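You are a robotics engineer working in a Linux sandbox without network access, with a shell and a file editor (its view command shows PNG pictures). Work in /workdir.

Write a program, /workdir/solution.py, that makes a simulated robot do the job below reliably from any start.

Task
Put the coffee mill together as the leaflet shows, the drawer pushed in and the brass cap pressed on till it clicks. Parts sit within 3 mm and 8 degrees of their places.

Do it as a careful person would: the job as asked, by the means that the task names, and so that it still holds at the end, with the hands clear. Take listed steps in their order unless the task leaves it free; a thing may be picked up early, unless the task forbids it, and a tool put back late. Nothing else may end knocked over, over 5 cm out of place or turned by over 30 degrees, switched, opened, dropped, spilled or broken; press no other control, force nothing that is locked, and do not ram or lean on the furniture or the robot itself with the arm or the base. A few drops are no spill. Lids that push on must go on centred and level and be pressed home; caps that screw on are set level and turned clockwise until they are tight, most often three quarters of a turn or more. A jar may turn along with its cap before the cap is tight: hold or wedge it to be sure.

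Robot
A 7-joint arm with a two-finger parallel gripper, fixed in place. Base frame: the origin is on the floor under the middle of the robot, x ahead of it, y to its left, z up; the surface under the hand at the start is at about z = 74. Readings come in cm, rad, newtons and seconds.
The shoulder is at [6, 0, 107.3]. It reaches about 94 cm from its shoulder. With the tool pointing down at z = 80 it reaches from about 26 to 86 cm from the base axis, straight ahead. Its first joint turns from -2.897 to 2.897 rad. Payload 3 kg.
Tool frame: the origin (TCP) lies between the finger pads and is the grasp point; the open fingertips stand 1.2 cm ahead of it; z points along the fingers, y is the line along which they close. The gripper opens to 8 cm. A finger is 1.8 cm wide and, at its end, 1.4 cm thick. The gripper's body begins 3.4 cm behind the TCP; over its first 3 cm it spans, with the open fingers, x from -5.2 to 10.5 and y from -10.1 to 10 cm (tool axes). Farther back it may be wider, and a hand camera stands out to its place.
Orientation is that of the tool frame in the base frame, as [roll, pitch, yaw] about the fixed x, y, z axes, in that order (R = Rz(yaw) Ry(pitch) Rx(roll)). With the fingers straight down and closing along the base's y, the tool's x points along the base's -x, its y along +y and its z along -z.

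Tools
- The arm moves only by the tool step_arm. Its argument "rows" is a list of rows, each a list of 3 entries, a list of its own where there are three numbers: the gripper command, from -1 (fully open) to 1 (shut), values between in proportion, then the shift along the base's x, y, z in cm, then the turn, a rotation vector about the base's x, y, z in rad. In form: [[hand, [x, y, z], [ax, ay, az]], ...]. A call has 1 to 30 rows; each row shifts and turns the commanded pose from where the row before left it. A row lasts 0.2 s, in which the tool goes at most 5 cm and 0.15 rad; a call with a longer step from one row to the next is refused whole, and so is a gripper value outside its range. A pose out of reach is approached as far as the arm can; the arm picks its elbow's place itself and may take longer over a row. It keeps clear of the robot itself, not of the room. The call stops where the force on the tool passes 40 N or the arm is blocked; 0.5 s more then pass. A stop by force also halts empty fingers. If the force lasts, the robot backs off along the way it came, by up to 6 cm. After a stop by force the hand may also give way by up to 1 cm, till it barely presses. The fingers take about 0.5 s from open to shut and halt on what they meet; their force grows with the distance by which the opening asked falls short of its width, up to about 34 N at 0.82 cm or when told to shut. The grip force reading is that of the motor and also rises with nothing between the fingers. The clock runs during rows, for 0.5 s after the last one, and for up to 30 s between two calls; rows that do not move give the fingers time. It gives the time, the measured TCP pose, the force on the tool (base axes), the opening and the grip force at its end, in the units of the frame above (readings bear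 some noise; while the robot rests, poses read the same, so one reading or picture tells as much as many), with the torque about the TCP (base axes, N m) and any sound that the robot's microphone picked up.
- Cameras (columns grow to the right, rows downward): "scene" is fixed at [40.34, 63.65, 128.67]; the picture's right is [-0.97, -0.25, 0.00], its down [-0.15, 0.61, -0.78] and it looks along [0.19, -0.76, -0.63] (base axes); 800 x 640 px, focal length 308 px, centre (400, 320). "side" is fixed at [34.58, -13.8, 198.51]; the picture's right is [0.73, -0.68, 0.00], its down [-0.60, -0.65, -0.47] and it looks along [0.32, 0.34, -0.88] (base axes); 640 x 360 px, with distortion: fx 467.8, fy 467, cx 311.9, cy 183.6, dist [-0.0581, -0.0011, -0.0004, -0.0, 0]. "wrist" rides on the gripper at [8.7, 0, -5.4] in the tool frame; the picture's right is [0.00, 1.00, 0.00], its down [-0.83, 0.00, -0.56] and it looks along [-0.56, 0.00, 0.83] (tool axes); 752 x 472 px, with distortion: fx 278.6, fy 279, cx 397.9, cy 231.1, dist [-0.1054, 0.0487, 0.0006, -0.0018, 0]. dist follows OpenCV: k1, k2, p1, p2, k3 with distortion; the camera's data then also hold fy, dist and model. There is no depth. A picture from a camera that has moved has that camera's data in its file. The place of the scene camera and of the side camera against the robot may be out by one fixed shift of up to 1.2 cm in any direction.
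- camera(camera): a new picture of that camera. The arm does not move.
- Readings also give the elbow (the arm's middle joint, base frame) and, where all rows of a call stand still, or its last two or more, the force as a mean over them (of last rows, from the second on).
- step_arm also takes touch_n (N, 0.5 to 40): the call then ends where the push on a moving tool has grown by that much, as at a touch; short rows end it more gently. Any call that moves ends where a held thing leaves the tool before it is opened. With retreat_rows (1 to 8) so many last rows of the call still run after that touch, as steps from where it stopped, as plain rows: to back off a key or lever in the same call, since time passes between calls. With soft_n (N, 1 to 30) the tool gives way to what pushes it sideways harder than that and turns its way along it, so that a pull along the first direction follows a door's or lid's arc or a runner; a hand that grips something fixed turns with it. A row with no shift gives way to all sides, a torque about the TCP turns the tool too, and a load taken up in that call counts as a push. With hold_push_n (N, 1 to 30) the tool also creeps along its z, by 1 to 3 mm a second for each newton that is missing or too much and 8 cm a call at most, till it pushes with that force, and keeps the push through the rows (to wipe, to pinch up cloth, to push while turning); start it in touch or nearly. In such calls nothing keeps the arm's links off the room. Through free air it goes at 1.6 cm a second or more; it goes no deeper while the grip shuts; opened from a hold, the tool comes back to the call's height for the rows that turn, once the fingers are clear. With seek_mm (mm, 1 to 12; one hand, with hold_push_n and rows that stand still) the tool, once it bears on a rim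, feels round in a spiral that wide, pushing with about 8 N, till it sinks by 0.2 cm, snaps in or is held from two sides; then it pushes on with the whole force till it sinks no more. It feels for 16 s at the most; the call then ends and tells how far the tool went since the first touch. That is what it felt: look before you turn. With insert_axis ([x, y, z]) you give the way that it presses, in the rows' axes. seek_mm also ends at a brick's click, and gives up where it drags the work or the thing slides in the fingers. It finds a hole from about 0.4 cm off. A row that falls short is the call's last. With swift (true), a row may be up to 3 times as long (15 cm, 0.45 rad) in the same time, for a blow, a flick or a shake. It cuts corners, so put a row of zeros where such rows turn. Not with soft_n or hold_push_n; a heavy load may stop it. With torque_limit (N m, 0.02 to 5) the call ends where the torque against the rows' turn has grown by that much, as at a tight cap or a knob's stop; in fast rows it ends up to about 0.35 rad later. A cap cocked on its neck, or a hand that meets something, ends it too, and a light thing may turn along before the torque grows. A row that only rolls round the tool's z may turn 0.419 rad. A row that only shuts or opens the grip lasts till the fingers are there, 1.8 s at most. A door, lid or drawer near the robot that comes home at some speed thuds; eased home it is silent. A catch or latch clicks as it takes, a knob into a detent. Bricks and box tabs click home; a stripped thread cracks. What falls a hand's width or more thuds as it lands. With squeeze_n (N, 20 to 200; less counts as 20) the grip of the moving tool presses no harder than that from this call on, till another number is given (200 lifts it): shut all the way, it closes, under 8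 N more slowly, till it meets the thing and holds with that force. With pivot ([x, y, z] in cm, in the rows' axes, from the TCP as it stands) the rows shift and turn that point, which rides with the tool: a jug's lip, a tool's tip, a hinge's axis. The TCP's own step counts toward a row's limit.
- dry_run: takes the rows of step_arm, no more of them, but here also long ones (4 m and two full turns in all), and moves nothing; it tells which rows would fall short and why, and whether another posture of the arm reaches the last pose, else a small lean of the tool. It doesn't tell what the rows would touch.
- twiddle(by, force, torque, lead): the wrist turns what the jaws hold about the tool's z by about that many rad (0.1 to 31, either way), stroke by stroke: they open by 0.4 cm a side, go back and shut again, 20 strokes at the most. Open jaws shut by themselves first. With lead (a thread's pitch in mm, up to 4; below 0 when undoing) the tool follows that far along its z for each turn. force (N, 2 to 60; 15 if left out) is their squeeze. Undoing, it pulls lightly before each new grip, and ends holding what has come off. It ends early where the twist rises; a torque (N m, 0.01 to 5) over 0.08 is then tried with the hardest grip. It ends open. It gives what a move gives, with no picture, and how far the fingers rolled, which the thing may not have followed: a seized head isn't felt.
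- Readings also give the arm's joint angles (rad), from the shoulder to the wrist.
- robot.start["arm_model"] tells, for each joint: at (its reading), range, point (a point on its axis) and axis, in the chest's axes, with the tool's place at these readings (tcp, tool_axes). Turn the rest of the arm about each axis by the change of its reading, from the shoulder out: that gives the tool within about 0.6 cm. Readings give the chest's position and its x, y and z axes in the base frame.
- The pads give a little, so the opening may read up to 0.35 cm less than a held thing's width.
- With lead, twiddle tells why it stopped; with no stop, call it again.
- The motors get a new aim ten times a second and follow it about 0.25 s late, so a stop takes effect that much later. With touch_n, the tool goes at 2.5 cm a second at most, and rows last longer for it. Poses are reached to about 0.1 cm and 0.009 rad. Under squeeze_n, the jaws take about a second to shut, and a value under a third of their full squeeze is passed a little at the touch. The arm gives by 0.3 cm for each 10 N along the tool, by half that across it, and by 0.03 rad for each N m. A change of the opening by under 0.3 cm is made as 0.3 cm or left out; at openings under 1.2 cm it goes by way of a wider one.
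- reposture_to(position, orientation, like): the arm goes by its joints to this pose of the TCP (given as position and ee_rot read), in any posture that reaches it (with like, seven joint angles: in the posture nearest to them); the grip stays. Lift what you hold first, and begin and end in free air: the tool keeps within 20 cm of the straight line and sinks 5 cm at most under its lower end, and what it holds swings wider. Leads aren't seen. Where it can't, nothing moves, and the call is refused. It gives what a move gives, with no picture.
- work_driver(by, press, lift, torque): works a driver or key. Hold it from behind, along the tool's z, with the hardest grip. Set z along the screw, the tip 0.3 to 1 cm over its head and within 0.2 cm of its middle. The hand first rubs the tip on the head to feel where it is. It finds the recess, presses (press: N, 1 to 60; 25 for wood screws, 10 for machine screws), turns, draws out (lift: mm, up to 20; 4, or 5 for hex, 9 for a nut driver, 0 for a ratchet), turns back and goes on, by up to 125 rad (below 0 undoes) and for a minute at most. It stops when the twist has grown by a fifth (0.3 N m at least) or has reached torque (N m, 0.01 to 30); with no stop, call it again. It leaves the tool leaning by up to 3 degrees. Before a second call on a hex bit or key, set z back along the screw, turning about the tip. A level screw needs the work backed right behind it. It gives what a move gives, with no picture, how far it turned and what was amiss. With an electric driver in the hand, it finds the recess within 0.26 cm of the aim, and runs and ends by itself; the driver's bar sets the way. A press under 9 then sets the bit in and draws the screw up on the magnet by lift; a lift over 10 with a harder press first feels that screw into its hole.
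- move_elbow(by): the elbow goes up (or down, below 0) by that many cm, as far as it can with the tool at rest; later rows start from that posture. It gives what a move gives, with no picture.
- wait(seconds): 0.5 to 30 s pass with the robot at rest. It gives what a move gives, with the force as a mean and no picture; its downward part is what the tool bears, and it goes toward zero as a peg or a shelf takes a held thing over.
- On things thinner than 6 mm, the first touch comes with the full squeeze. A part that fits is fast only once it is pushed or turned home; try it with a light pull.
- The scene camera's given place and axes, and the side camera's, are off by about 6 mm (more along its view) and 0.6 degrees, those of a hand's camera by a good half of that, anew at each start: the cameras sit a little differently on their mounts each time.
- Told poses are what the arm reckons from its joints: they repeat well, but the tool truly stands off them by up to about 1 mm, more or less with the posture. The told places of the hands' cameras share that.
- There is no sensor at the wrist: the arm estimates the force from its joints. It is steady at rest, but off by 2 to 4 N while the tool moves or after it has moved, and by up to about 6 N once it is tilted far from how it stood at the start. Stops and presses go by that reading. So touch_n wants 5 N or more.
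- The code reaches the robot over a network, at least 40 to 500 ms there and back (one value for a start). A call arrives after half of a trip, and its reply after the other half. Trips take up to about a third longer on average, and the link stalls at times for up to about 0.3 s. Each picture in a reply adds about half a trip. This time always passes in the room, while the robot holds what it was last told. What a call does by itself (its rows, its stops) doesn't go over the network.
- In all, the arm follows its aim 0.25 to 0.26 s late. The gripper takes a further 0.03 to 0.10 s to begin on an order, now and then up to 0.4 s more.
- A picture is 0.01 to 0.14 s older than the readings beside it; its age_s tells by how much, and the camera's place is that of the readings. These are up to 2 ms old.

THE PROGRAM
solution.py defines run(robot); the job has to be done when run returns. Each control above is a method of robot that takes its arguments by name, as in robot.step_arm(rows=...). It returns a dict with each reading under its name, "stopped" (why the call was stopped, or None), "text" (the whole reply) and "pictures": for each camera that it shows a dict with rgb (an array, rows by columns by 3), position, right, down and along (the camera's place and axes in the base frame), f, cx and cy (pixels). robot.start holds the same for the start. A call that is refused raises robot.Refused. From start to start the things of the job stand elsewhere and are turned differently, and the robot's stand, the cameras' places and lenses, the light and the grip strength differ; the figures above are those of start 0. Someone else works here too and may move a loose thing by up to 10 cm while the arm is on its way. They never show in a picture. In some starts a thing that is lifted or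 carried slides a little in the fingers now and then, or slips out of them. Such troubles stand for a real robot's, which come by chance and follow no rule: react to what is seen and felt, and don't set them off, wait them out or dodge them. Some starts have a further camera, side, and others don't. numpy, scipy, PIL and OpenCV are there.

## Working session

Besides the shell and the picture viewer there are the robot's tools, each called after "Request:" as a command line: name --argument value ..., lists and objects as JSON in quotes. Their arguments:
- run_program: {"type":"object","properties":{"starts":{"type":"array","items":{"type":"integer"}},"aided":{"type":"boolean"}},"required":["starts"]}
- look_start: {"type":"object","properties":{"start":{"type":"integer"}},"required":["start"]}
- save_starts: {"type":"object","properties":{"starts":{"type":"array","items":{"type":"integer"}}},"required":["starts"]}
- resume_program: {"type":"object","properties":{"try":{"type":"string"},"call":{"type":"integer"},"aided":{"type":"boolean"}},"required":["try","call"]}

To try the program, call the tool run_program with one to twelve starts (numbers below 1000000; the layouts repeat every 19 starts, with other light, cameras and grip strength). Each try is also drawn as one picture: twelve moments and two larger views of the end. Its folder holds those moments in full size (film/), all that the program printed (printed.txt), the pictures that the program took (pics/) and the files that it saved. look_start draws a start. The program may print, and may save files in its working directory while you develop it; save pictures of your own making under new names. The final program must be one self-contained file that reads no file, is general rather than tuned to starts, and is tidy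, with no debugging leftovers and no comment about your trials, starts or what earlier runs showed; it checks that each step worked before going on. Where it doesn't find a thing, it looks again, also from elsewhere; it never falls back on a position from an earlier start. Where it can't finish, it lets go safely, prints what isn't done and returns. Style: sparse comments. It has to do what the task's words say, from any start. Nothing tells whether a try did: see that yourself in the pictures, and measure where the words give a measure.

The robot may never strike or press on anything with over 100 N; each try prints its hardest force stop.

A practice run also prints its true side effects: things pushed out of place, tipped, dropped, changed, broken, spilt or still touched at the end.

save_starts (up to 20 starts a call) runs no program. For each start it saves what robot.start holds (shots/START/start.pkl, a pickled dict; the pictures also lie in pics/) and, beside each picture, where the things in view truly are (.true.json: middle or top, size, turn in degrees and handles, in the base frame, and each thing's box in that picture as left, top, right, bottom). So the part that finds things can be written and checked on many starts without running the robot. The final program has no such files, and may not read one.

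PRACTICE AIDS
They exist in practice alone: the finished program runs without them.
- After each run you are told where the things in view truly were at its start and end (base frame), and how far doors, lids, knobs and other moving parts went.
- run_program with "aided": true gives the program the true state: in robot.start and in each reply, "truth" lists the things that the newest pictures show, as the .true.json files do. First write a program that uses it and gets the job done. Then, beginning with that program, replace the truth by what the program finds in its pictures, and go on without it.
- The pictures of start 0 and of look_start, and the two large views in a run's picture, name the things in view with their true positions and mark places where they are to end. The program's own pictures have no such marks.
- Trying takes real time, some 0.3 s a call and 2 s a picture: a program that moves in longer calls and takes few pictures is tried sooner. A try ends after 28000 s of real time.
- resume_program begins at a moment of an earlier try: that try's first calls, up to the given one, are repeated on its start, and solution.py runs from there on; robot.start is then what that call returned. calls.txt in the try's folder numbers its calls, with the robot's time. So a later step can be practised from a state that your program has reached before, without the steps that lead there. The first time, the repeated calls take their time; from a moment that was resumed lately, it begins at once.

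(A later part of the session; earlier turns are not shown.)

View /workdir/v/a.png

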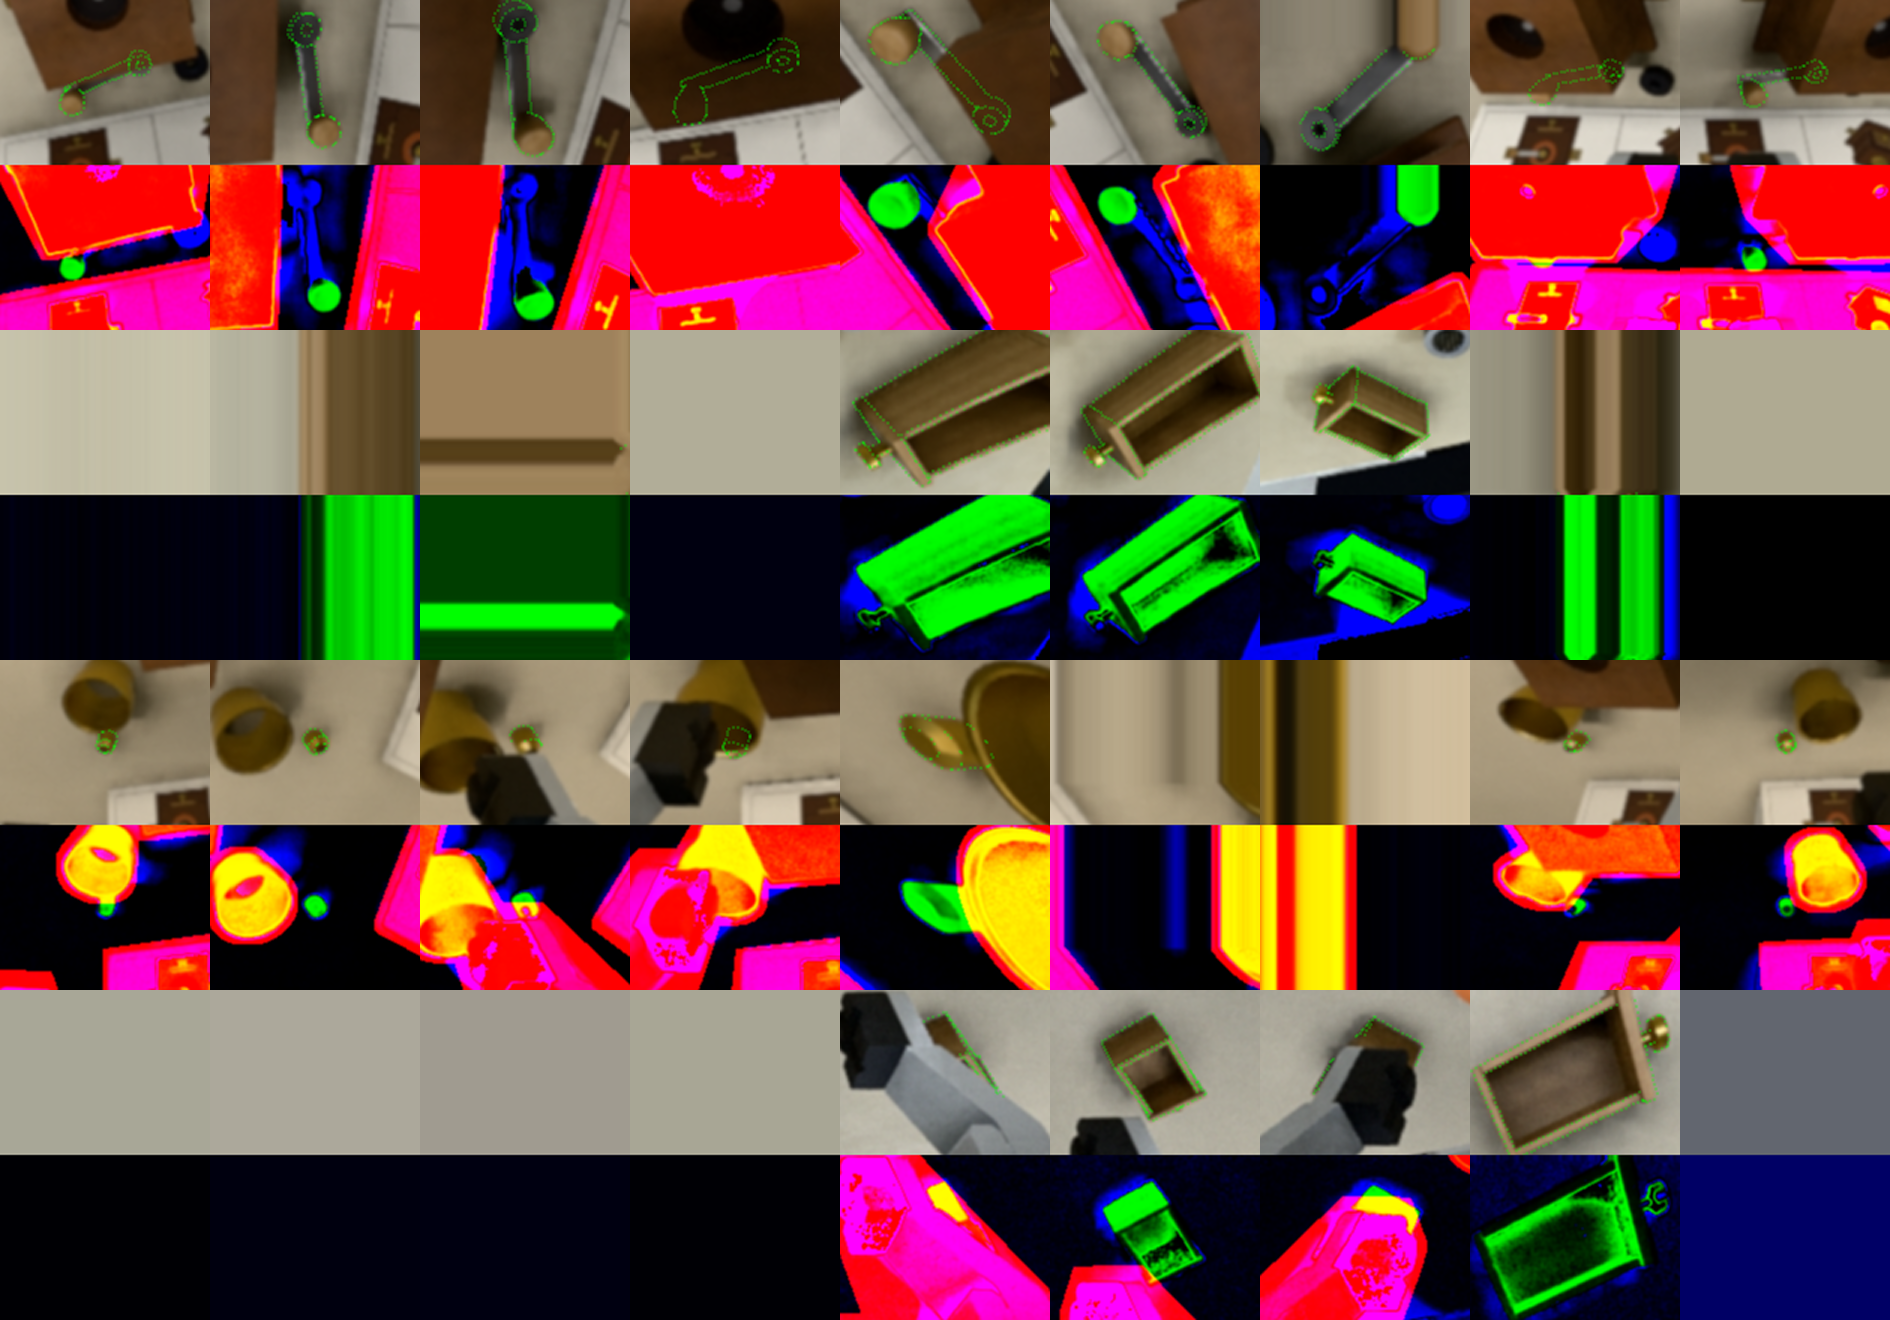

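```bash
cd /workdir && ls && cat src/1_geometry.py && cat src/2_arm.py
```

```text
base.py
calls.py
dev.py
exp1.py
exp2.py
exp3.py
lib.py
m1.py
m2.py
m3.py
m4.py
meas.py
mill.pkl
mont.py
pics
proto.py
proto2.py
protolib.py
runs
shots
solution.py
src
start0
t1.py
t2.py
t3.py
t4.py
tdet.py
v
"""Assembles the coffee mill: drawer, ring burr, shaft, hopper, cover, collar, crank, cap.

Things are found by fitting their shapes to the wrist camera's pictures. Lengths are in cm,
poses are 4x4 matrices. The mill's frame lies on the table under its socket, x toward its back.
"""
import itertools
from dataclasses import dataclass

import cv2
import numpy as np
from numpy.linalg import inv, norm
from scipy.spatial import ConvexHull
from scipy.spatial.transform import Rotation

TABLE = 74.0
UP = np.array([0.0, 0.0, 1.0])
QUARTER = np.pi / 2


# Geometry

def shift(x=0.0, y=0.0, z=0.0):
    pose = np.eye(4)
    pose[:3, 3] = x, y, z
    return pose


def turn(x=0.0, y=0.0, z=0.0):
    pose = np.eye(4)
    pose[:3, :3] = cv2.Rodrigues(np.array([x, y, z], float))[0]
    return pose


def twist(six):
    return shift(*six[:3]) @ turn(*six[3:])


def apply(pose, points):
    return np.asarray(points) @ pose[:3, :3].T + pose[:3, 3]


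def unit(vectors):
    return vectors / np.maximum(norm(vectors, axis=-1, keepdims=True), 1e-12)


def wrap(angle):
    return (angle + np.pi) % (2 * np.pi) - np.pi


def heading(vector):
    return np.arctan2(vector[1], vector[0])


def rotvec(pose):
    return Rotation.from_matrix(pose[:3, :3]).as_rotvec()


def swing(a, b):
    """The rotation vector that takes the unit vector a to b by the shortest way."""
    axis = np.cross(a, b)
    return unit(axis) * np.arctan2(norm(axis), a @ b)


def tilt(pose):
    return np.arccos(np.clip(pose[2, 2], -1, 1))


def grid(xs, ys, z=0.0):
    x, y = np.meshgrid(xs, ys, indexing="ij")
    return np.stack([x, y, np.full(x.shape, z)], -1)


# Shapes

def lathe(profile, pose=np.eye(4), sides=40):
    profile = np.array(profile, float)
    angles = np.arange(sides) * 2 * np.pi / sides
    radius, height = profile[:, :1], profile[:, 1:]
    points = np.stack([radius * np.cos(angles), radius * np.sin(angles), height + 0 * angles], -1)
    a = np.arange((len(profile) - 1) * sides)
    b = a - a % sides + (a + 1) % sides
    faces = np.r_[np.c_[a, b, b + sides], np.c_[a, b + sides, a + sides]]
    return apply(pose, points.reshape(-1, 3)), faces


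def hull(points):
    solid = ConvexHull(points)
    faces = solid.simplices.copy()
    a, b, c = solid.points[faces].swapaxes(0, 1)
    inward = (np.cross(b - a, c - a) * solid.equations[:, :3]).sum(1) < 0
    faces[inward] = faces[inward, ::-1]
    return solid.points, faces


def corners(xs, ys, zs):
    return np.array(list(itertools.product(xs, ys, zs)), float)


def block(xs, ys, zs, bevel=0.0):
    points = corners(xs, ys, zs)
    if bevel:
        inward = np.sign(points.mean(0) - points) * bevel
        points = np.vstack([points + inward * (1 - axis) for axis in np.eye(3)])
    return hull(points)


class Shape:
    """A triangle mesh made of pieces: (mesh, material, whether its creases show)."""

    def __init__(self, *pieces, spacing=0.35):
        points, faces, materials, sharp = np.zeros((0, 3)), [], [], []
        for (vertices, triangles), material, creased in pieces:
            vertices, same = np.unique(vertices.round(5) + 0.0, axis=0, return_inverse=True)
            faces.append(same.ravel()[triangles] + len(points))
            points = np.vstack([points, vertices])
            materials += [material] * len(triangles)
            sharp += [creased] * len(triangles)
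        faces = np.vstack(faces)
        a, b, c = points[faces].swapaxes(0, 1)
        normals = np.cross(b - a, c - a)
        area = norm(normals, axis=1) / 2
        real = area > 1e-9
        faces, area = faces[real], area[real]
        self.points, self.triangles, self.normals = points, points[faces], unit(normals[real])
        self.middle = (points.min(0) + points.max(0)) / 2
        self.radius = norm(points - self.middle, axis=1).max()

        sides = {}
        for index, face in enumerate(faces):
            for pair in itertools.combinations(sorted(face), 2):
                sides.setdefault(pair, []).append(index)
        self.edges = points[np.array(list(sides))]
        self.sides = np.array([(both[0], both[-1]) for both in sides.values()])
        bent = self.normals[self.sides].prod(1).sum(1) < 0.85
        self.creases = bent & np.array(sharp)[real][self.sides[:, 0]]

        chance = np.random.default_rng(0)
        picked = chance.choice(len(faces), max(300, int(area.sum() / spacing**2)), p=area / area.sum())
        weights = chance.dirichlet(np.ones(3), len(picked))
        self.skin = (self.triangles[picked] * weights[..., None]).sum(1)
        self.skin_normals = self.normals[picked]
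        self.skin_materials = np.array(materials)[real][picked]
        self.cloud = np.vstack([self.skin, points, self._along(self.edges[bent], spacing)[0]])

    @staticmethod
    def _along(edges, step):
        vectors = edges[:, 1] - edges[:, 0]
        ends = np.cumsum(norm(vectors, axis=1))
        at = np.arange(step / 2, ends[-1], step)
        which = np.searchsorted(ends, at)
        tangents = unit(vectors[which])
        return edges[which, 1] - tangents * (ends[which] - at)[:, None], tangents

    def _facing(self, eye):
        return ((eye - self.triangles[:, 0]) * self.normals).sum(1) > 0

    def hides(self, eye, points):
        rays = points - eye
        near = norm(np.cross(unit(rays), self.middle - eye), axis=1) < self.radius
        if near.any():
            a, b, c = (self.triangles[self._facing(eye)] - eye).swapaxes(0, 1)
            u, v, w = (rays[near] @ np.cross(p, q).T for p, q in ((a, b), (b, c), (c, a)))
            before = (a * np.cross(b, c)).sum(1) > 0.998 * (u + v + w)
            near[near] = ((u <= 0) & (v <= 0) & (w <= 0) & before).any(1)
        return near

    def outline(self, eye, step):
        """Points and tangents on the silhouettes and creases seen from eye."""
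        first, second = self._facing(eye)[self.sides].T
        points, tangents = self._along(self.edges[(first != second) | (self.creases & first)], step)
        seen = ~self.hides(eye, points)
        return points[seen], tangents[seen]


def bore(radius, top, pose=np.eye(4), sides=40):
    """The mouth of a hole, as a disc just proud of the face that it is in."""
    return lathe([(radius, top - 0.15), (radius, top + 0.002), (0, top + 0.002)], pose, sides), "", True


MILL = Shape(
    (block((-5.0, 5.6), (-5.6, 5.6), (5.22, 7.6)), "walnut", True),
    (block((-4.98, 5.2), (2.93, 5.2), (1.0, 5.4)), "walnut", False),
    (block((-4.98, 5.2), (-5.2, -2.93), (1.0, 5.4)), "walnut", False),
    (block((4.0, 5.21), (-5.0, 5.0), (0.8, 5.4)), "walnut", False),
    (block((-8.47, 6.4), (-6.4, 6.4), (0.0, 1.0), 0.17), "walnut", False),
    (block((-1.2, 1.2), (-8.9, 8.9), (0.0, 0.25)), "brass", False),
    bore(2.04, 7.6),
)
DRAWER = Shape(
    (block((-0.7, 0.0), (-3.0, 3.0), (0.0, 4.05), 0.08), "oak", False),
    (block((-0.3, 8.74), (-2.79, 2.79), (0.0, 3.79)), "oak", True),
    (block((-0.3, 8.27), (-2.31, 2.31), (3.6, 3.792)), "oak", True),
    (lathe([(0.35, 0.5), (0.35, 1.76), (0.87, 1.76), (0.87, 2.3), (0.77, 2.4), (0, 2.4)],
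           shift(z=2.15) @ turn(y=-QUARTER), 24), "brass", False),
)
RING = Shape(
    (lathe([(0, 0), (1.9, 0), (2.0, 0.08), (2.0, 2.5), (0, 2.5)]), "iron", False),
    (lathe([(1.8, 2.4), (2.0, 2.6), (0, 2.6)]), "iron", True),
    bore(1.42, 2.6),
)
SHAFT = Shape(
    (lathe([(0, 0), (1.22, 0), (1.22, 0.3), (0.6, 2.4), (0.4, 2.4), (0.4, 8.8), (0.35, 8.8),
            (0.35, 9.8), (0.28, 9.8), (0.28, 10.87), (0.17, 11.0), (0, 11.0)], sides=24), "steel", False),
)
HOPPER = Shape(
    (lathe([(2.07, 0), (2.48, 0), (2.48, 1.85), (2.8, 2.8), (2.97, 4.6), (2.72, 4.6), (2.07, 1.9),
            (2.07, 0)]), "brass", False),
)
COVER = Shape(
    (lathe([(0, 0), (2.4, 0), (2.4, 0.6), (2.95, 0.6), (2.95, 1.0), (0, 1.0)]), "copper", False),
    (lathe([(1.2, 0.8), (1.2, 2.1), (0, 2.1)]), "copper", True),
    bore(0.55, 2.1),
)
COLLAR = Shape((lathe([(0, 0), (1.6, 0), (1.6, 1.2), (0, 1.2)]), "black", False))
CRANK = Shape(
    (lathe([(0, 0), (1.0, 0), (1.0, 1.02), (0, 1.02)], sides=32), "steel", True),
    (block((0.5, 7.5), (-0.57, 0.57), (0.1, 0.37)), "steel", False),
    (lathe([(0.49, 0.3), (1.04, 1.7), (1.08, 2.7), (0.88, 3.02), (0, 3.02)], shift(6.8), 32), "beech", False),
    bore(0.405, 1.02, turn(z=QUARTER), 6),
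)
CAP = Shape((lathe([(0, 0), (0.9, 0), (0.9, 1.39), (0.49, 1.81), (0, 1.81)], sides=32), "brass", True))
LEAFLET = Shape(
    (hull(apply(shift(z=1.35) @ turn(y=-np.pi / 3), corners((0, 29.7), (-21, 21), (-0.2, 0)))), "paper", False),
    spacing=1.0,
)
FINGER = Shape(
    (block((-0.9, 0.9), (0.0, 1.5), (-0.7, 1.2)), "", True),
    (hull(np.r_[corners((-0.9, 0.9), (0.8, 1.7), [-0.5]), corners((-1.2, 1.2), (0.3, 2.8), [-3.8])]), "", True),
)
PALM = Shape((block((-2.0, 2.0), (-10.3, 10.3), (-10.0, -3.2)), "", True))


# The arm

class Dropped(Exception):
    """The held part has left the fingers."""


class Failed(Exception):
    """A step did not work."""


def pointing(yaw, lean=0.0):
    """Fingers down with the camera looking along yaw; lean raises the camera's side."""
    return turn(z=yaw) @ turn(y=np.pi + lean)


class Arm:
    def __init__(self, robot):
        self.robot = robot
        self.reading = robot.start
        self.grip = -1.0
        self.holding = False
        self.heard = []
        model = robot.start["arm_model"]
        points = np.array(model["point"] + [model["tcp"]]) + robot.start["chest position"]
        self.shoulder = points[1]
        self.upper, self.fore = norm(points[3] - points[1]), norm(points[5] - points[3])
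        self.hand_length = (points[7] - points[5]) @ model["axis"][6]
        self.hand_offset = norm(np.cross(points[7] - points[5], model["axis"][6]))
        self.roll_range = model["range"][6]

    @property
    def pose(self):
        pose = shift(*self.reading["position"])
        pose[:3, :3] = Rotation.from_euler("xyz", self.reading["ee_rot"]).as_matrix()
        return pose

    @property
    def opening(self):
        return self.reading["opening"]

    @property
    def force(self):
        return np.array(self.reading.get("mean force", self.reading["contact_force"]))

    def bearing(self, point):
        return heading(point[:2] - self.shoulder[:2])

    def posture(self, pose):
        """Elbow, wrist, wrist bend and last joint's angle with the elbow up."""
        along = pose[:3, 2]
        flange = pose[:3, 3] - self.hand_length * along
        wrist = flange - self.hand_offset * unit(flange - self.shoulder)
        for _ in range(5):
            span = wrist - self.shoulder
            length, out = norm(span), unit(span)
            ahead = min((length**2 + self.upper**2 - self.fore**2) / (2 * length), self.upper)
            elbow = self.shoulder + ahead * out + np.sqrt(self.upper**2 - ahead**2) * unit(UP - out[2] * out)
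            forearm = unit(wrist - elbow)
            onward = forearm + 0.5 * unit(out * [1, 1, 0])
            side = unit(onward - (onward @ along) * along)
            side *= np.sign(np.cross(side, along) @ np.cross(UP, out)) or 1
            wrist = flange - self.hand_offset * side
        bend = np.arctan2(forearm @ side, forearm @ along)
        roll, easiest = np.arctan2(side @ pose[:3, 1], -side @ pose[:3, 0]), np.mean(self.roll_range)
        return elbow, wrist, bend, easiest + wrap(roll - easiest)

    def strain(self, pose):
        """Near 0 where the arm is at ease, 1 or more where it cannot go."""
        _, wrist, bend, roll = self.posture(pose)
        span = norm(wrist - self.shoulder)
        spare_roll = np.ptp(self.roll_range) / 2 - abs(roll - np.mean(self.roll_range))
        spares = ((self.upper + self.fore - span) / 5, (span - 24) / 6,
                  (bend + 0.1) / 0.4, (spare_roll - 0.2) / 0.5)
        return max(0.0, 1 - min(spares))

    def _rows(self, rows, **options):
        for first in range(0, len(rows), 30):
            self.reading = self.robot.step_arm(rows=rows[first:first + 30], **options)
            stopped = self.reading["stopped"]
            if self.reading.get("heard"):
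                self.heard.append(str(self.reading["heard"]))
            if self.holding and (self.opening < 0.2 or "left the tool" in (stopped or "")):
                self.holding = False
                raise Dropped
            if stopped or "out of reach" in self.reading["text"]:
                return False
        return True

    def _split(self, pose):
        """The tool's lean as a rotation vector, and its yaw, counted the way the wrist can turn."""
        lean = swing(-UP, pose[:3, 2])
        yaw = heading(-(turn(*-lean) @ pose)[:3, 0])
        easiest = self.bearing(pose[:3, 3]) - np.mean(self.roll_range)
        return np.r_[pose[:3, 3], lean, easiest + wrap(yaw - easiest)]

    def path(self, start, goal, step=3.5, spin=0.12):
        a, b = self._split(start), self._split(goal)
        count = int(np.ceil(max(1, norm((b - a)[:3]) / step, norm((b - a)[3:]) / spin)))
        while True:
            poses = [twist(v[:6]) @ pointing(v[6]) for v in np.linspace(a, b, count + 1)]
            if all(norm(rotvec(q @ inv(p))) < 0.145 for p, q in zip(poses, poses[1:])):
                return poses[1:]
            count += 1

    def move(self, *goals, step=3.5, spin=0.12, rest=0, **options):
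        """Goes through the poses in straight lines; False if something stopped the tool."""
        poses = [self.pose]
        for goal in goals:
            poses += self.path(poses[-1], goal, step, spin)
        rows = [[self.grip, (b - a)[:3, 3].tolist(), rotvec(b @ inv(a)).tolist()]
                for a, b in zip(poses, poses[1:])]
        return self._rows(rows + self._still(rest), **options)

    def travel(self, *goals, step=3.5, spin=0.12):
        """A move through free air, in stages between which the elbow is brought back up."""
        poses = [self.pose]
        for goal in goals:
            poses += self.path(poses[-1], goal, step, spin)
        for stage in np.array_split(poses[1:], np.ceil(len(poses) / 14)):
            if not self.move(*stage, step=5.0, spin=0.145):
                self.raise_elbow()
                if self.reading["stopped"] or not self.move(stage[-1], step=step, spin=spin):
                    return False
            self.raise_elbow()
        return True

    def raise_elbow(self):
        if norm(self.posture(self.pose)[0] - self.reading["elbow"]) > 9:
            self.reading = self.robot.move_elbow(by=20)

    def face(self, bearing):
        """Swings round to a bearing; if the robot's own mast is in the way, passes inside it."""
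        def at(angle, reach, height):
            return shift(*self.shoulder) @ turn(z=angle) @ shift(reach, 0, height) @ pointing(0)

        goal = at(bearing, 50, 3)
        try:
            self.reading = self.robot.reposture_to(
                position=goal[:3, 3].tolist(), orientation=Rotation.from_matrix(goal[:3, :3]).as_euler("xyz").tolist(),
                like=[bearing, 0, 0, 2.1, 0, 1.1, 0])
        except self.robot.Refused:
            start = self.bearing(self.pose[:3, 3])
            aside = np.clip(start + 0.9 * np.sign(start - bearing), -3.1, 3.1)
            away = [at(angle, 45, 5) for angle in np.linspace(start, aside, 3)[1:]]
            overhead = [at(angle, 12, 38) for angle in np.linspace(aside, bearing, 4)]
            self.travel(*away, *overhead, goal)

    def _still(self, count):
        return [[self.grip, [0, 0, 0], [0, 0, 0]]] * count

    def settle(self, goal):
        """Takes out the error that a longer move leaves."""
        for _ in range(3):
            if norm((goal - self.pose)[:3, 3]) < 0.035 and norm(rotvec(goal @ inv(self.pose))) < 0.005:
                break
            self.move(goal, step=1.0)

    def open(self, width):
        self.holding = False
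        self.grip = float(np.clip(1 - width / 4, -1, 1))
        self._rows(self._still(2))

    def shut(self):
        self.grip = 1.0
        self._rows(self._still(3))
```

```bash
cd /workdir && cat src/3_vision.py && cat src/4_plan.py
```

```text
# Pictures

# Middle and half range of log green, log red/green and log green/blue, relative to the table's.
COLOURS = {
    "copper": ((-0.9, 0.72, 0.8), (1.2, 0.33, 0.8)),
    "oak": ((-0.95, 0.28, 0.65), (1.25, 0.17, 0.8)),
    "brass": ((-0.6, 0.2, 1.3), (0.95, 0.17, 0.85)),
    "beech": ((-0.6, 0.2, 0.5), (0.7, 0.1, 0.45)),
    "iron": ((-1.15, 0.0, 0.1), (0.7, 0.12, 0.4)),
    "black": ((-1.9, 0.03, 0.05), (1.0, 0.17, 0.45)),
    "paper": ((0.2, -0.04, -0.14), (0.55, 0.06, 0.105)),
    "table": ((-0.2, 0.0, 0.02), (0.6, 0.045, 0.075)),
}
ON_TABLE = (1, 1, 0, 0, 0, 0.2)


def sample(image, pixels, mode=cv2.INTER_LINEAR):
    flat = pixels.reshape(-1, pixels.shape[-2], 2).astype(np.float32)
    return cv2.remap(image, flat, None, mode).reshape(pixels.shape[:-1] + image.shape[2:])


def blur(image, sigma):
    return cv2.GaussianBlur(image.astype(np.float32), (0, 0), sigma)


def peaks(scores, points, apart, count):
    """The best of the points, no two of them closer than apart."""
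    scores, points = scores.ravel().copy(), points.reshape(-1, 3)
    for _ in range(count):
        best = scores.argmax()
        if scores[best] <= 0:
            return
        yield scores[best], points[best]
        scores[norm(points - points[best], axis=1) < apart] = 0


class View:
    def __init__(self, picture, mount=np.eye(4), tool=None, opening=0.0):
        self.image = blur(picture["rgb"], 0.6)
        self.size = np.array(self.image.shape[1::-1])
        self.focal = np.array([picture["f"], picture.get("fy", picture["f"])])
        self.centre = np.array([picture["cx"], picture["cy"]])
        self.distortion = picture.get("dist", np.zeros(5))
        self.told = shift(*picture["position"])
        axes = np.array([picture["right"], picture["down"], picture["along"]]).T
        self.told[:3, :3] = Rotation.from_matrix(axes).as_matrix()
        self.pose = self.told @ mount
        self.tool = tool
        self.hand = [] if tool is None else [(PALM, tool)] + [
            (FINGER, tool @ turn(z=side) @ shift(y=opening / 2)) for side in (0, np.pi)]

    @property
    def eye(self):
        return self.pose[:3, 3]

    def project(self, points, correction=np.eye(4)):
        local = apply(inv(self.pose @ correction), points)
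        x, y = np.moveaxis(local[..., :2] / np.maximum(local[..., 2:], 1e-3), -1, 0).clip(-3, 3)
        k1, k2, p1, p2, k3 = self.distortion
        r = x * x + y * y
        gain = 1 + r * (k1 + r * (k2 + r * k3))
        bent = [x * gain + 2 * p1 * x * y + p2 * (r + 2 * x * x),
                y * gain + 2 * p2 * x * y + p1 * (r + 2 * y * y)]
        return np.stack(bent, -1) * self.focal + self.centre

    def sees(self, points, others):
        pixels = self.project(points)
        seen = ((pixels > 4) & (pixels < self.size - 5)).all(1)
        for shape, pose in self.hand + others:
            back = inv(pose)
            seen &= ~shape.hides(apply(back, self.eye), apply(back, points))
        return seen

    def uncovered(self, others):
        """1 where neither the hand nor one of the others shows."""
        mask = np.ones(self.image.shape[:2], np.float32)
        for shape, pose in self.hand + others:
            points = apply(pose, shape.cloud)
            points = points[unit(points - self.eye) @ self.pose[:3, 2] > 0.4]
            if len(points) > 2:
                cv2.fillConvexPoly(mask, cv2.convexHull(self.project(points).astype(np.int32)), 0)
        return cv2.erode(mask, np.ones((7, 7)))

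    def balance(self, table_points, others):
        """Rates each pixel for each material, by its colour against the table's."""
        red, green, blue = np.moveaxis(np.log(self.image + 8), -1, 0)
        colour = np.dstack([green, red - green, green - blue])
        pixels = self.project(table_points)
        bare = sample(self.uncovered(others), pixels) > 0.99
        colour -= np.median(sample(colour, pixels)[bare] if bare.sum() > 50 else colour.reshape(-1, 3), 0)
        self.likeness = {name: np.exp(-np.square(np.square((colour - np.float32(middle)) / np.float32(half))).sum(2))
                         for name, (middle, half) in COLOURS.items()}
        around = np.log(cv2.medianBlur(self.image[..., 1].astype(np.uint8), 61) + np.float32(8))
        grey = (abs(colour[..., 1]) < 0.12) & (abs(colour[..., 2]) < 0.35)
        self.likeness["steel"] = np.clip(abs(green - around) / 0.3 - 0.2, 0, 1) * grey
        for glinting in ("steel", "iron"):
            self.likeness[glinting] = np.maximum(self.likeness[glinting], self.likeness["paper"])

    def outline(self, shape, pose, others, spacing=2.5):
        """A shape's visible edge points, in its own frame, and their normals in the picture."""
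        eye = apply(inv(pose), self.eye)
        points, tangents = shape.outline(eye, spacing * norm(eye - shape.middle) / self.focal[0])
        seen = self.sees(apply(pose, points), others)
        points, tangents = points[seen], tangents[seen]
        along = unit(self.project(apply(pose, points + 0.01 * tangents)) - self.project(apply(pose, points)))
        return points, along[:, ::-1] * [1, -1]

    def edges_near(self, pixels, normals, reach):
        """Offset along each normal to the likeliest edge, and that edge's contrast."""
        steps = np.arange(-reach - 1, reach + 1.01, 0.25)
        profile = sample(self.image, pixels[:, None] + normals[:, None] * steps[:, None], cv2.INTER_CUBIC)
        slope = norm(profile[:, 4:] - profile[:, :-4], axis=2) / np.sqrt(3)
        before, here, after, steps = slope[:, :-2], slope[:, 1:-1], slope[:, 2:], steps[3:-3]
        merit = ((here >= before) & (here > after)) * np.sqrt(here) * np.exp(-0.8 * (steps / reach)**2)
        best = np.arange(len(pixels)), merit.argmax(1)
        fine = 0.125 * (before - after)[best] / np.minimum((before - 2 * here + after)[best], -1e-6)
        return steps[best[1]] + fine.clip(-0.25, 0.25), here[best] * (merit[best] > 0)


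def fit(shape, pose, views, spread, others=(), reach=0.3, frame=None):
    """Moves a shape until its edges lie on the pictures' edges, which are sought up to reach away.

    spread is how far each of x, y, z and the three turns may be off, in frame; six more
    numbers free the camera's mounting too. Gives the pose and the mounting's correction.
    """
    frame = shift(*apply(pose, shape.middle)) if frame is None else frame
    local = inv(frame) @ pose
    spread = np.r_[spread, np.zeros(12 - len(spread))]
    axes = np.diag(spread)[spread > 0]

    def unpack(x):
        numbers = x @ axes
        return frame @ twist(numbers[:6]) @ local, twist(numbers[6:])

    def misses(x):
        moved, correction = unpack(x)
        return np.concatenate([((view.project(apply(moved, points), correction) - found) * normals).sum(1)
                               for view, points, normals, found in matches])

    x = np.zeros(len(axes))
    for share in (1, 0.7, 0.4, 0.2, 0):
        moved, correction = unpack(x)
        matches, trust, spans = [], [], []
        for view in views:
            points, normals = view.outline(shape, moved, list(others))
            if len(points):
                span = min(1.5 + share * reach * view.focal[0] / norm(view.eye - frame[:3, 3]), 16)
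                pixels = view.project(apply(moved, points), correction)
                offset, contrast = view.edges_near(pixels, normals, span)
                matches.append((view, points, normals, pixels + normals * offset[:, None]))
                trust += list(np.clip((contrast - 2) / 10, 0, 1))
                spans += [span] * len(points)
        if not matches:
            break
        jacobian = np.array([misses(x + nudge) for nudge in 1e-3 * np.eye(len(x))]).T
        jacobian = (jacobian - misses(x)[:, None]) / 1e-3
        for scale in (0.6, 0.4, 0.25, 0.25):
            miss = misses(x)
            weighted = jacobian.T * trust / (1 + (miss / spans / scale)**2)
            x = x - np.linalg.solve(weighted @ jacobian + np.eye(len(x)), weighted @ miss + x)
    return unpack(x)


def agreement(shape, pose, views, others=(), within=1.0):
    """The share of a shape's visible edges that the pictures show."""
    hits = [np.zeros(5)]
    for view in views:
        points, normals = view.outline(shape, pose, list(others))
        if len(points):
            offset, contrast = view.edges_near(view.project(apply(pose, points)), normals, 3 * within)
            hits.append((abs(offset) < within) & (contrast > 3))
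    return np.concatenate(hits).mean()


def colour_match(points, materials, offsets, views, masks):
    """How well the pictures show these materials at these points, for each offset of them."""
    materials = np.broadcast_to(materials, len(points))
    votes, seen = np.zeros(len(offsets)), np.full(len(offsets), 0.15 * len(points) * len(views)**0.5)
    for view, mask in zip(views, masks):
        for material in set(materials) - {""}:
            pixels = view.project(offsets[:, None] + points[materials == material])
            weight = sample(mask, pixels)
            votes += (weight * sample(view.likeness[material], pixels)).sum(1)
            seen += weight.sum(1)
    return votes / seen


def rating(shape, pose, views, others):
    masks = [view.uncovered(others) for view in views]
    colour = colour_match(apply(pose, shape.skin[:200]), shape.skin_materials[:200], np.zeros((1, 3)), views, masks)
    return colour[0] * agreement(shape, pose, views, others)


def plan_view(material, area, views, masks):
    return colour_match(np.zeros((1, 3)), material, area.reshape(-1, 3), views, masks).reshape(area.shape[:2])


def search(shape, poses, area, allowed, views, others):
    """The best rated way for the shape to lie in one of the poses on a grid of places: (rating, pose)."""
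    masks = [view.uncovered(others) for view in views]
    taken = sum(plan_view(material, area + 0.7 * UP, views, masks) for material in set(shape.skin_materials) - {""})
    places = area[allowed & (cv2.dilate(blur(taken, 1), np.ones((7, 7))) > 0.3)]
    guesses = []
    for pose in poses if len(places) else []:
        scores = colour_match(apply(pose, shape.skin[:60]), shape.skin_materials[:60], places, views, masks)
        guesses += [(score, shift(*place) @ pose) for score, place in peaks(scores, places, 2.5, 5)]
    guesses = sorted(guesses, key=lambda guess: -guess[0])[:5 + len(poses) // 3]
    fitted = [fit(shape, pose, views, ON_TABLE, others, 0.2 + 0.12 * shape.radius)[0]
              for score, pose in guesses if score > 0.5 * guesses[0][0]]
    return max(((rating(shape, pose, views, others), pose) for pose in fitted),
               key=lambda found: found[0], default=(0.0, None))


def table_top(area, views, others):
    """Which points of the grid lie on the table."""
    bare = plan_view("table", area, views, [view.uncovered(others) for view in views])
    _, labels, sizes, _ = cv2.connectedComponentsWithStats((blur(bare, 2) > 0.4).astype(np.uint8))
    points = cv2.findNonZero((labels == 1 + sizes[1:, cv2.CC_STAT_AREA].argmax()).astype(np.uint8))
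    top = cv2.fillConvexPoly(np.zeros(bare.shape, np.uint8), cv2.convexHull(points), 1)
    return cv2.erode(top, np.ones((7, 7))) > 0


def find_leaflet(mill, views):
    """Looks behind the mill for the lower edge of a white board."""
    others = [(MILL, mill)]
    masks = [view.uncovered(others) for view in views]
    places = apply(mill, grid(np.arange(10, 32.0), np.arange(-24, 24.0)).reshape(-1, 3))
    inside = grid([0.4], np.arange(-20, 21.0), 2.0).reshape(-1, 3)
    outside = np.r_[inside - [1.4, 0, 0.7], corners([1.0] * 5, (-22.5, 22.5), [3.0])]
    guesses = []
    for yaw in heading(mill[:, 0]) + np.arange(-0.3, 0.31, 0.04):
        white, around = (colour_match(apply(turn(z=yaw), points), "paper", places, views, masks)
                         for points in (inside, outside))
        guesses.append(((white - around).max(), shift(*places[(white - around).argmax()]) @ turn(z=yaw)))
    return fit(LEAFLET, max(guesses, key=lambda guess: guess[0])[1], views, ON_TABLE, others, 1.0)[0]


def mill_candidates(view):
    """Places where a brown top with a dark socket stands on a light table."""
    points = grid(np.arange(-50, 100, 0.5), np.arange(-100, 100, 0.5), TABLE + 7.6)
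    red, green, blue = np.moveaxis(np.log(sample(view.image, view.project(points)) + 6), -1, 0)
    brown = (red - green > 0.15) & (red - green < 0.9) & (red - blue > 0.25) & (green < 4.9)

    def around(image, inner, outer):
        offsets = np.arange(-outer, outer + 0.1, 0.5)
        radius = np.hypot(*np.meshgrid(offsets, offsets))
        kernel = (radius >= inner) & (radius <= outer)
        return cv2.filter2D(image.astype(np.float32), -1, kernel / kernel.sum())

    socket = np.clip(around(red, 2.5, 4.5) - around(red, 0, 1.5), 0, 2)
    table = around((green > 4.4) & ~brown, 12, 16)
    within_reach = abs(norm(points[..., :2], axis=-1) - 62) < 30
    scores = around(brown, 2.5, 5)**3 * socket * table * within_reach
    return [(score, point - 7.6 * UP) for score, point in peaks(scores, points, 8, 3)]



# The parts, and ways to handle them

@dataclass(eq=False)
class Part:
    name: str
    shape: Shape
    seat: np.ndarray    # its place, in the mill's frame
    entry: float        # how far above its seat it first meets the mill
    width: float        # between the fingers
    floor: float        # the fingertips stay above this height on it
    middle: float       # the height to take it at when it has fallen over
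    round: bool = True

    def __str__(self):
        return self.name


PARTS = drawer, ring, shaft, hopper, cover, collar, crank, cap = (
    Part("drawer", DRAWER, shift(-5, 0, 1), 0.0, 5.6, 2.45, 2.0, round=False),
    Part("ring burr", RING, shift(z=6.1), 1.5, 4.0, 1.65, 1.5),
    Part("burr shaft", SHAFT, shift(z=6.1), 2.6, 0.8, 7.0, 7.0),
    Part("hopper", HOPPER, shift(z=7.6), 1.1, 5.9, 2.8, 4.0),
    Part("cover", COVER, shift(z=11.6), 5.5, 2.3, 1.12, 1.5),
    Part("collar", COLLAR, shift(z=13.7), 3.4, 3.1, 0.17, 0.6),
    Part("crank", CRANK, shift(z=14.9) @ turn(z=-QUARTER), 2.2, 2.0, 0.13, 0.5, round=False),
    Part("cap", CAP, shift(z=16.15), 0.95, 1.8, 0.25, 0.8),
)
DRAWER_RUN = 5.2

FINGERTIP = 1.23
HAND = [
    ((-2.0, -10.3, -5.0), (2.0, 10.3, -3.3)),
    ((-3.2, -10.3, -10.5), (3.2, 10.3, -5.0)),
    ((-5.3, -3.0, -9.0), (0.0, 3.0, -4.3)),
    ((6.8, -2.5, -8.5), (11.0, 2.5, -3.3)),
    ((0.0, -2.0, -13.0), (9.0, 2.0, -7.5)),
    ((-9.0, -3.0, -18.0), (0.0, 3.0, -12.5)),
]
LINK_RADIUS = 5.8
LEANS = np.radians([0, 12, -12, 22, -22, 32, 42, 52])
YAWS = np.radians(np.arange(0, 360, 15))


def hand_boxes(opening):
    half = opening / 2
    finger = np.array([((-0.9, half, -1.2), (0.9, half + 1.7, 0.5)), ((-1.2, half, -3.4), (1.2, half + 2.8, -1.2))])
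    return np.r_[HAND, finger, np.sort(finger * [1, -1, 1], axis=1)]


def gap(boxes, points):
    if not len(points):
        return np.inf
    beyond = np.maximum(boxes[:, None, 0] - points, points - boxes[:, None, 1]).clip(0)
    return np.sqrt(np.square(beyond).sum(2).min())


def jaw_opening(part):
    return min(8.0, part.width + 1.6)


def upright(pose):
    return tilt(pose) < 0.2


def grasps(part, pose):
    """Tool poses that take the part where it lies, the fingers closing level."""
    if not part.round:
        across = pose[:3, 1] if abs(pose[2, 1]) < 0.7 else pose[:3, 2]
        yaws = heading(across) + np.array([QUARTER, -QUARTER])
    elif abs(pose[2, 2]) > 0.98:
        yaws = YAWS
    else:
        yaws = heading(pose[:3, 2]) + np.array([0, np.pi])
    along = 2.8 if part is drawer else 0.0
    for lean in LEANS:
        tip = FINGERTIP * np.cos(lean) + 0.9 * abs(np.sin(lean))
        point = apply(pose, [along, 0, part.floor + tip if upright(pose) else part.middle])
        point[2] = max(point[2], apply(pose, part.shape.points)[:, 2].min() + 0.1 + tip)
        for yaw in yaws:
            yield shift(*point) @ pointing(yaw, lean)


class Bench:
    """What stands where, as far as the pictures have shown, and how the hand gets at it."""

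    def __init__(self, arm, mill, leaflet):
        self.arm, self.mill, self.leaflet = arm, mill, leaflet
        self.poses = {}
        self.fitted = []

    def things(self, *without):
        return [(MILL, self.mill), (LEAFLET, self.leaflet)] + [
            (part.shape, pose) for part, pose in self.poses.items() if part not in without]

    def loose(self):
        return [part for part in self.poses if part not in self.fitted]

    def cloud(self, *without):
        points = np.vstack([apply(pose, shape.cloud) for shape, pose in self.things(*without)])
        return points[np.unique((points / 0.5).round(), axis=0, return_index=True)[1]]

    def room(self, tool, opening, cloud):
        """How far the hand and the forearm are from the points and the table."""
        boxes = hand_boxes(opening)
        local = apply(inv(tool), cloud)
        nearby = (abs(local - [1, 0, -8]) < [14, 14, 13]).all(1)
        elbow, wrist, _, _ = self.arm.posture(tool)
        links = np.r_[apply(tool, [(0, 0, -15), (0, 0, -20), (0, 0, -26)]), np.linspace(wrist, elbow, 8)]
        high = cloud[cloud[:, 2] > links[:, 2].min() - LINK_RADIUS - 4]
        lowest = min(apply(tool, corners(*box.T))[:, 2].min() for box in boxes[:len(HAND)])
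        return min(gap(boxes, local[nearby]), gap(np.stack([links, links], 1), high) - LINK_RADIUS,
                   lowest - TABLE, links[:, 2].min() - LINK_RADIUS - TABLE)

    def cost(self, tool, opening, cloud):
        strain = max(self.arm.strain(tool), self.arm.strain(shift(z=8) @ tool))
        room = self.room(tool, opening, cloud) if strain < 1 else 0
        return 3 * strain**2 + 1.5 / min(room, 3) + tilt(tool @ pointing(0)) if room > 0.3 else np.inf

    def passage(self, part, pose, cloud):
        """How much room the part itself has where it is lowered to this pose."""
        box = np.array([part.shape.points.min(0), part.shape.points.max(0) + 30 * UP])
        return gap(box[None], apply(inv(pose), cloud))

    def plan(self, part, targets, ignoring=()):
        """The easiest way to take the part to one of the targets: (tool at the grasp, target)."""
        cloud, pose = self.cloud(part, *ignoring), self.poses[part]
        picks = [(self.cost(tool, jaw_opening(part), cloud), tool) for tool in grasps(part, pose)]
        least, best, known = np.inf, None, {}
        for first, tool in sorted(picks, key=lambda pick: pick[0]):
            for target in targets:
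                there = target @ inv(pose) @ tool
                rolls = [self.arm.posture(each)[3] for each in (tool, there)]
                total = first + 0.1 * abs(rolls[0]) + 0.25 * abs(rolls[1] - rolls[0])
                if total + 0.5 + tilt(there @ pointing(0)) < least:
                    key = tuple(there.round(2).flat)
                    if key not in known:
                        known[key] = self.cost(there, part.width + 1, cloud)
                    if total + known[key] < least:
                        least, best = total + known[key], (tool, target)
        return best

    def seats(self, part):
        """The poses in which the part is let go at the mill."""
        if part is drawer:
            return [self.mill @ shift(-DRAWER_RUN) @ part.seat]
        return [self.mill @ part.seat @ turn(z=yaw) for yaw in (YAWS if part.round else [0])]
```

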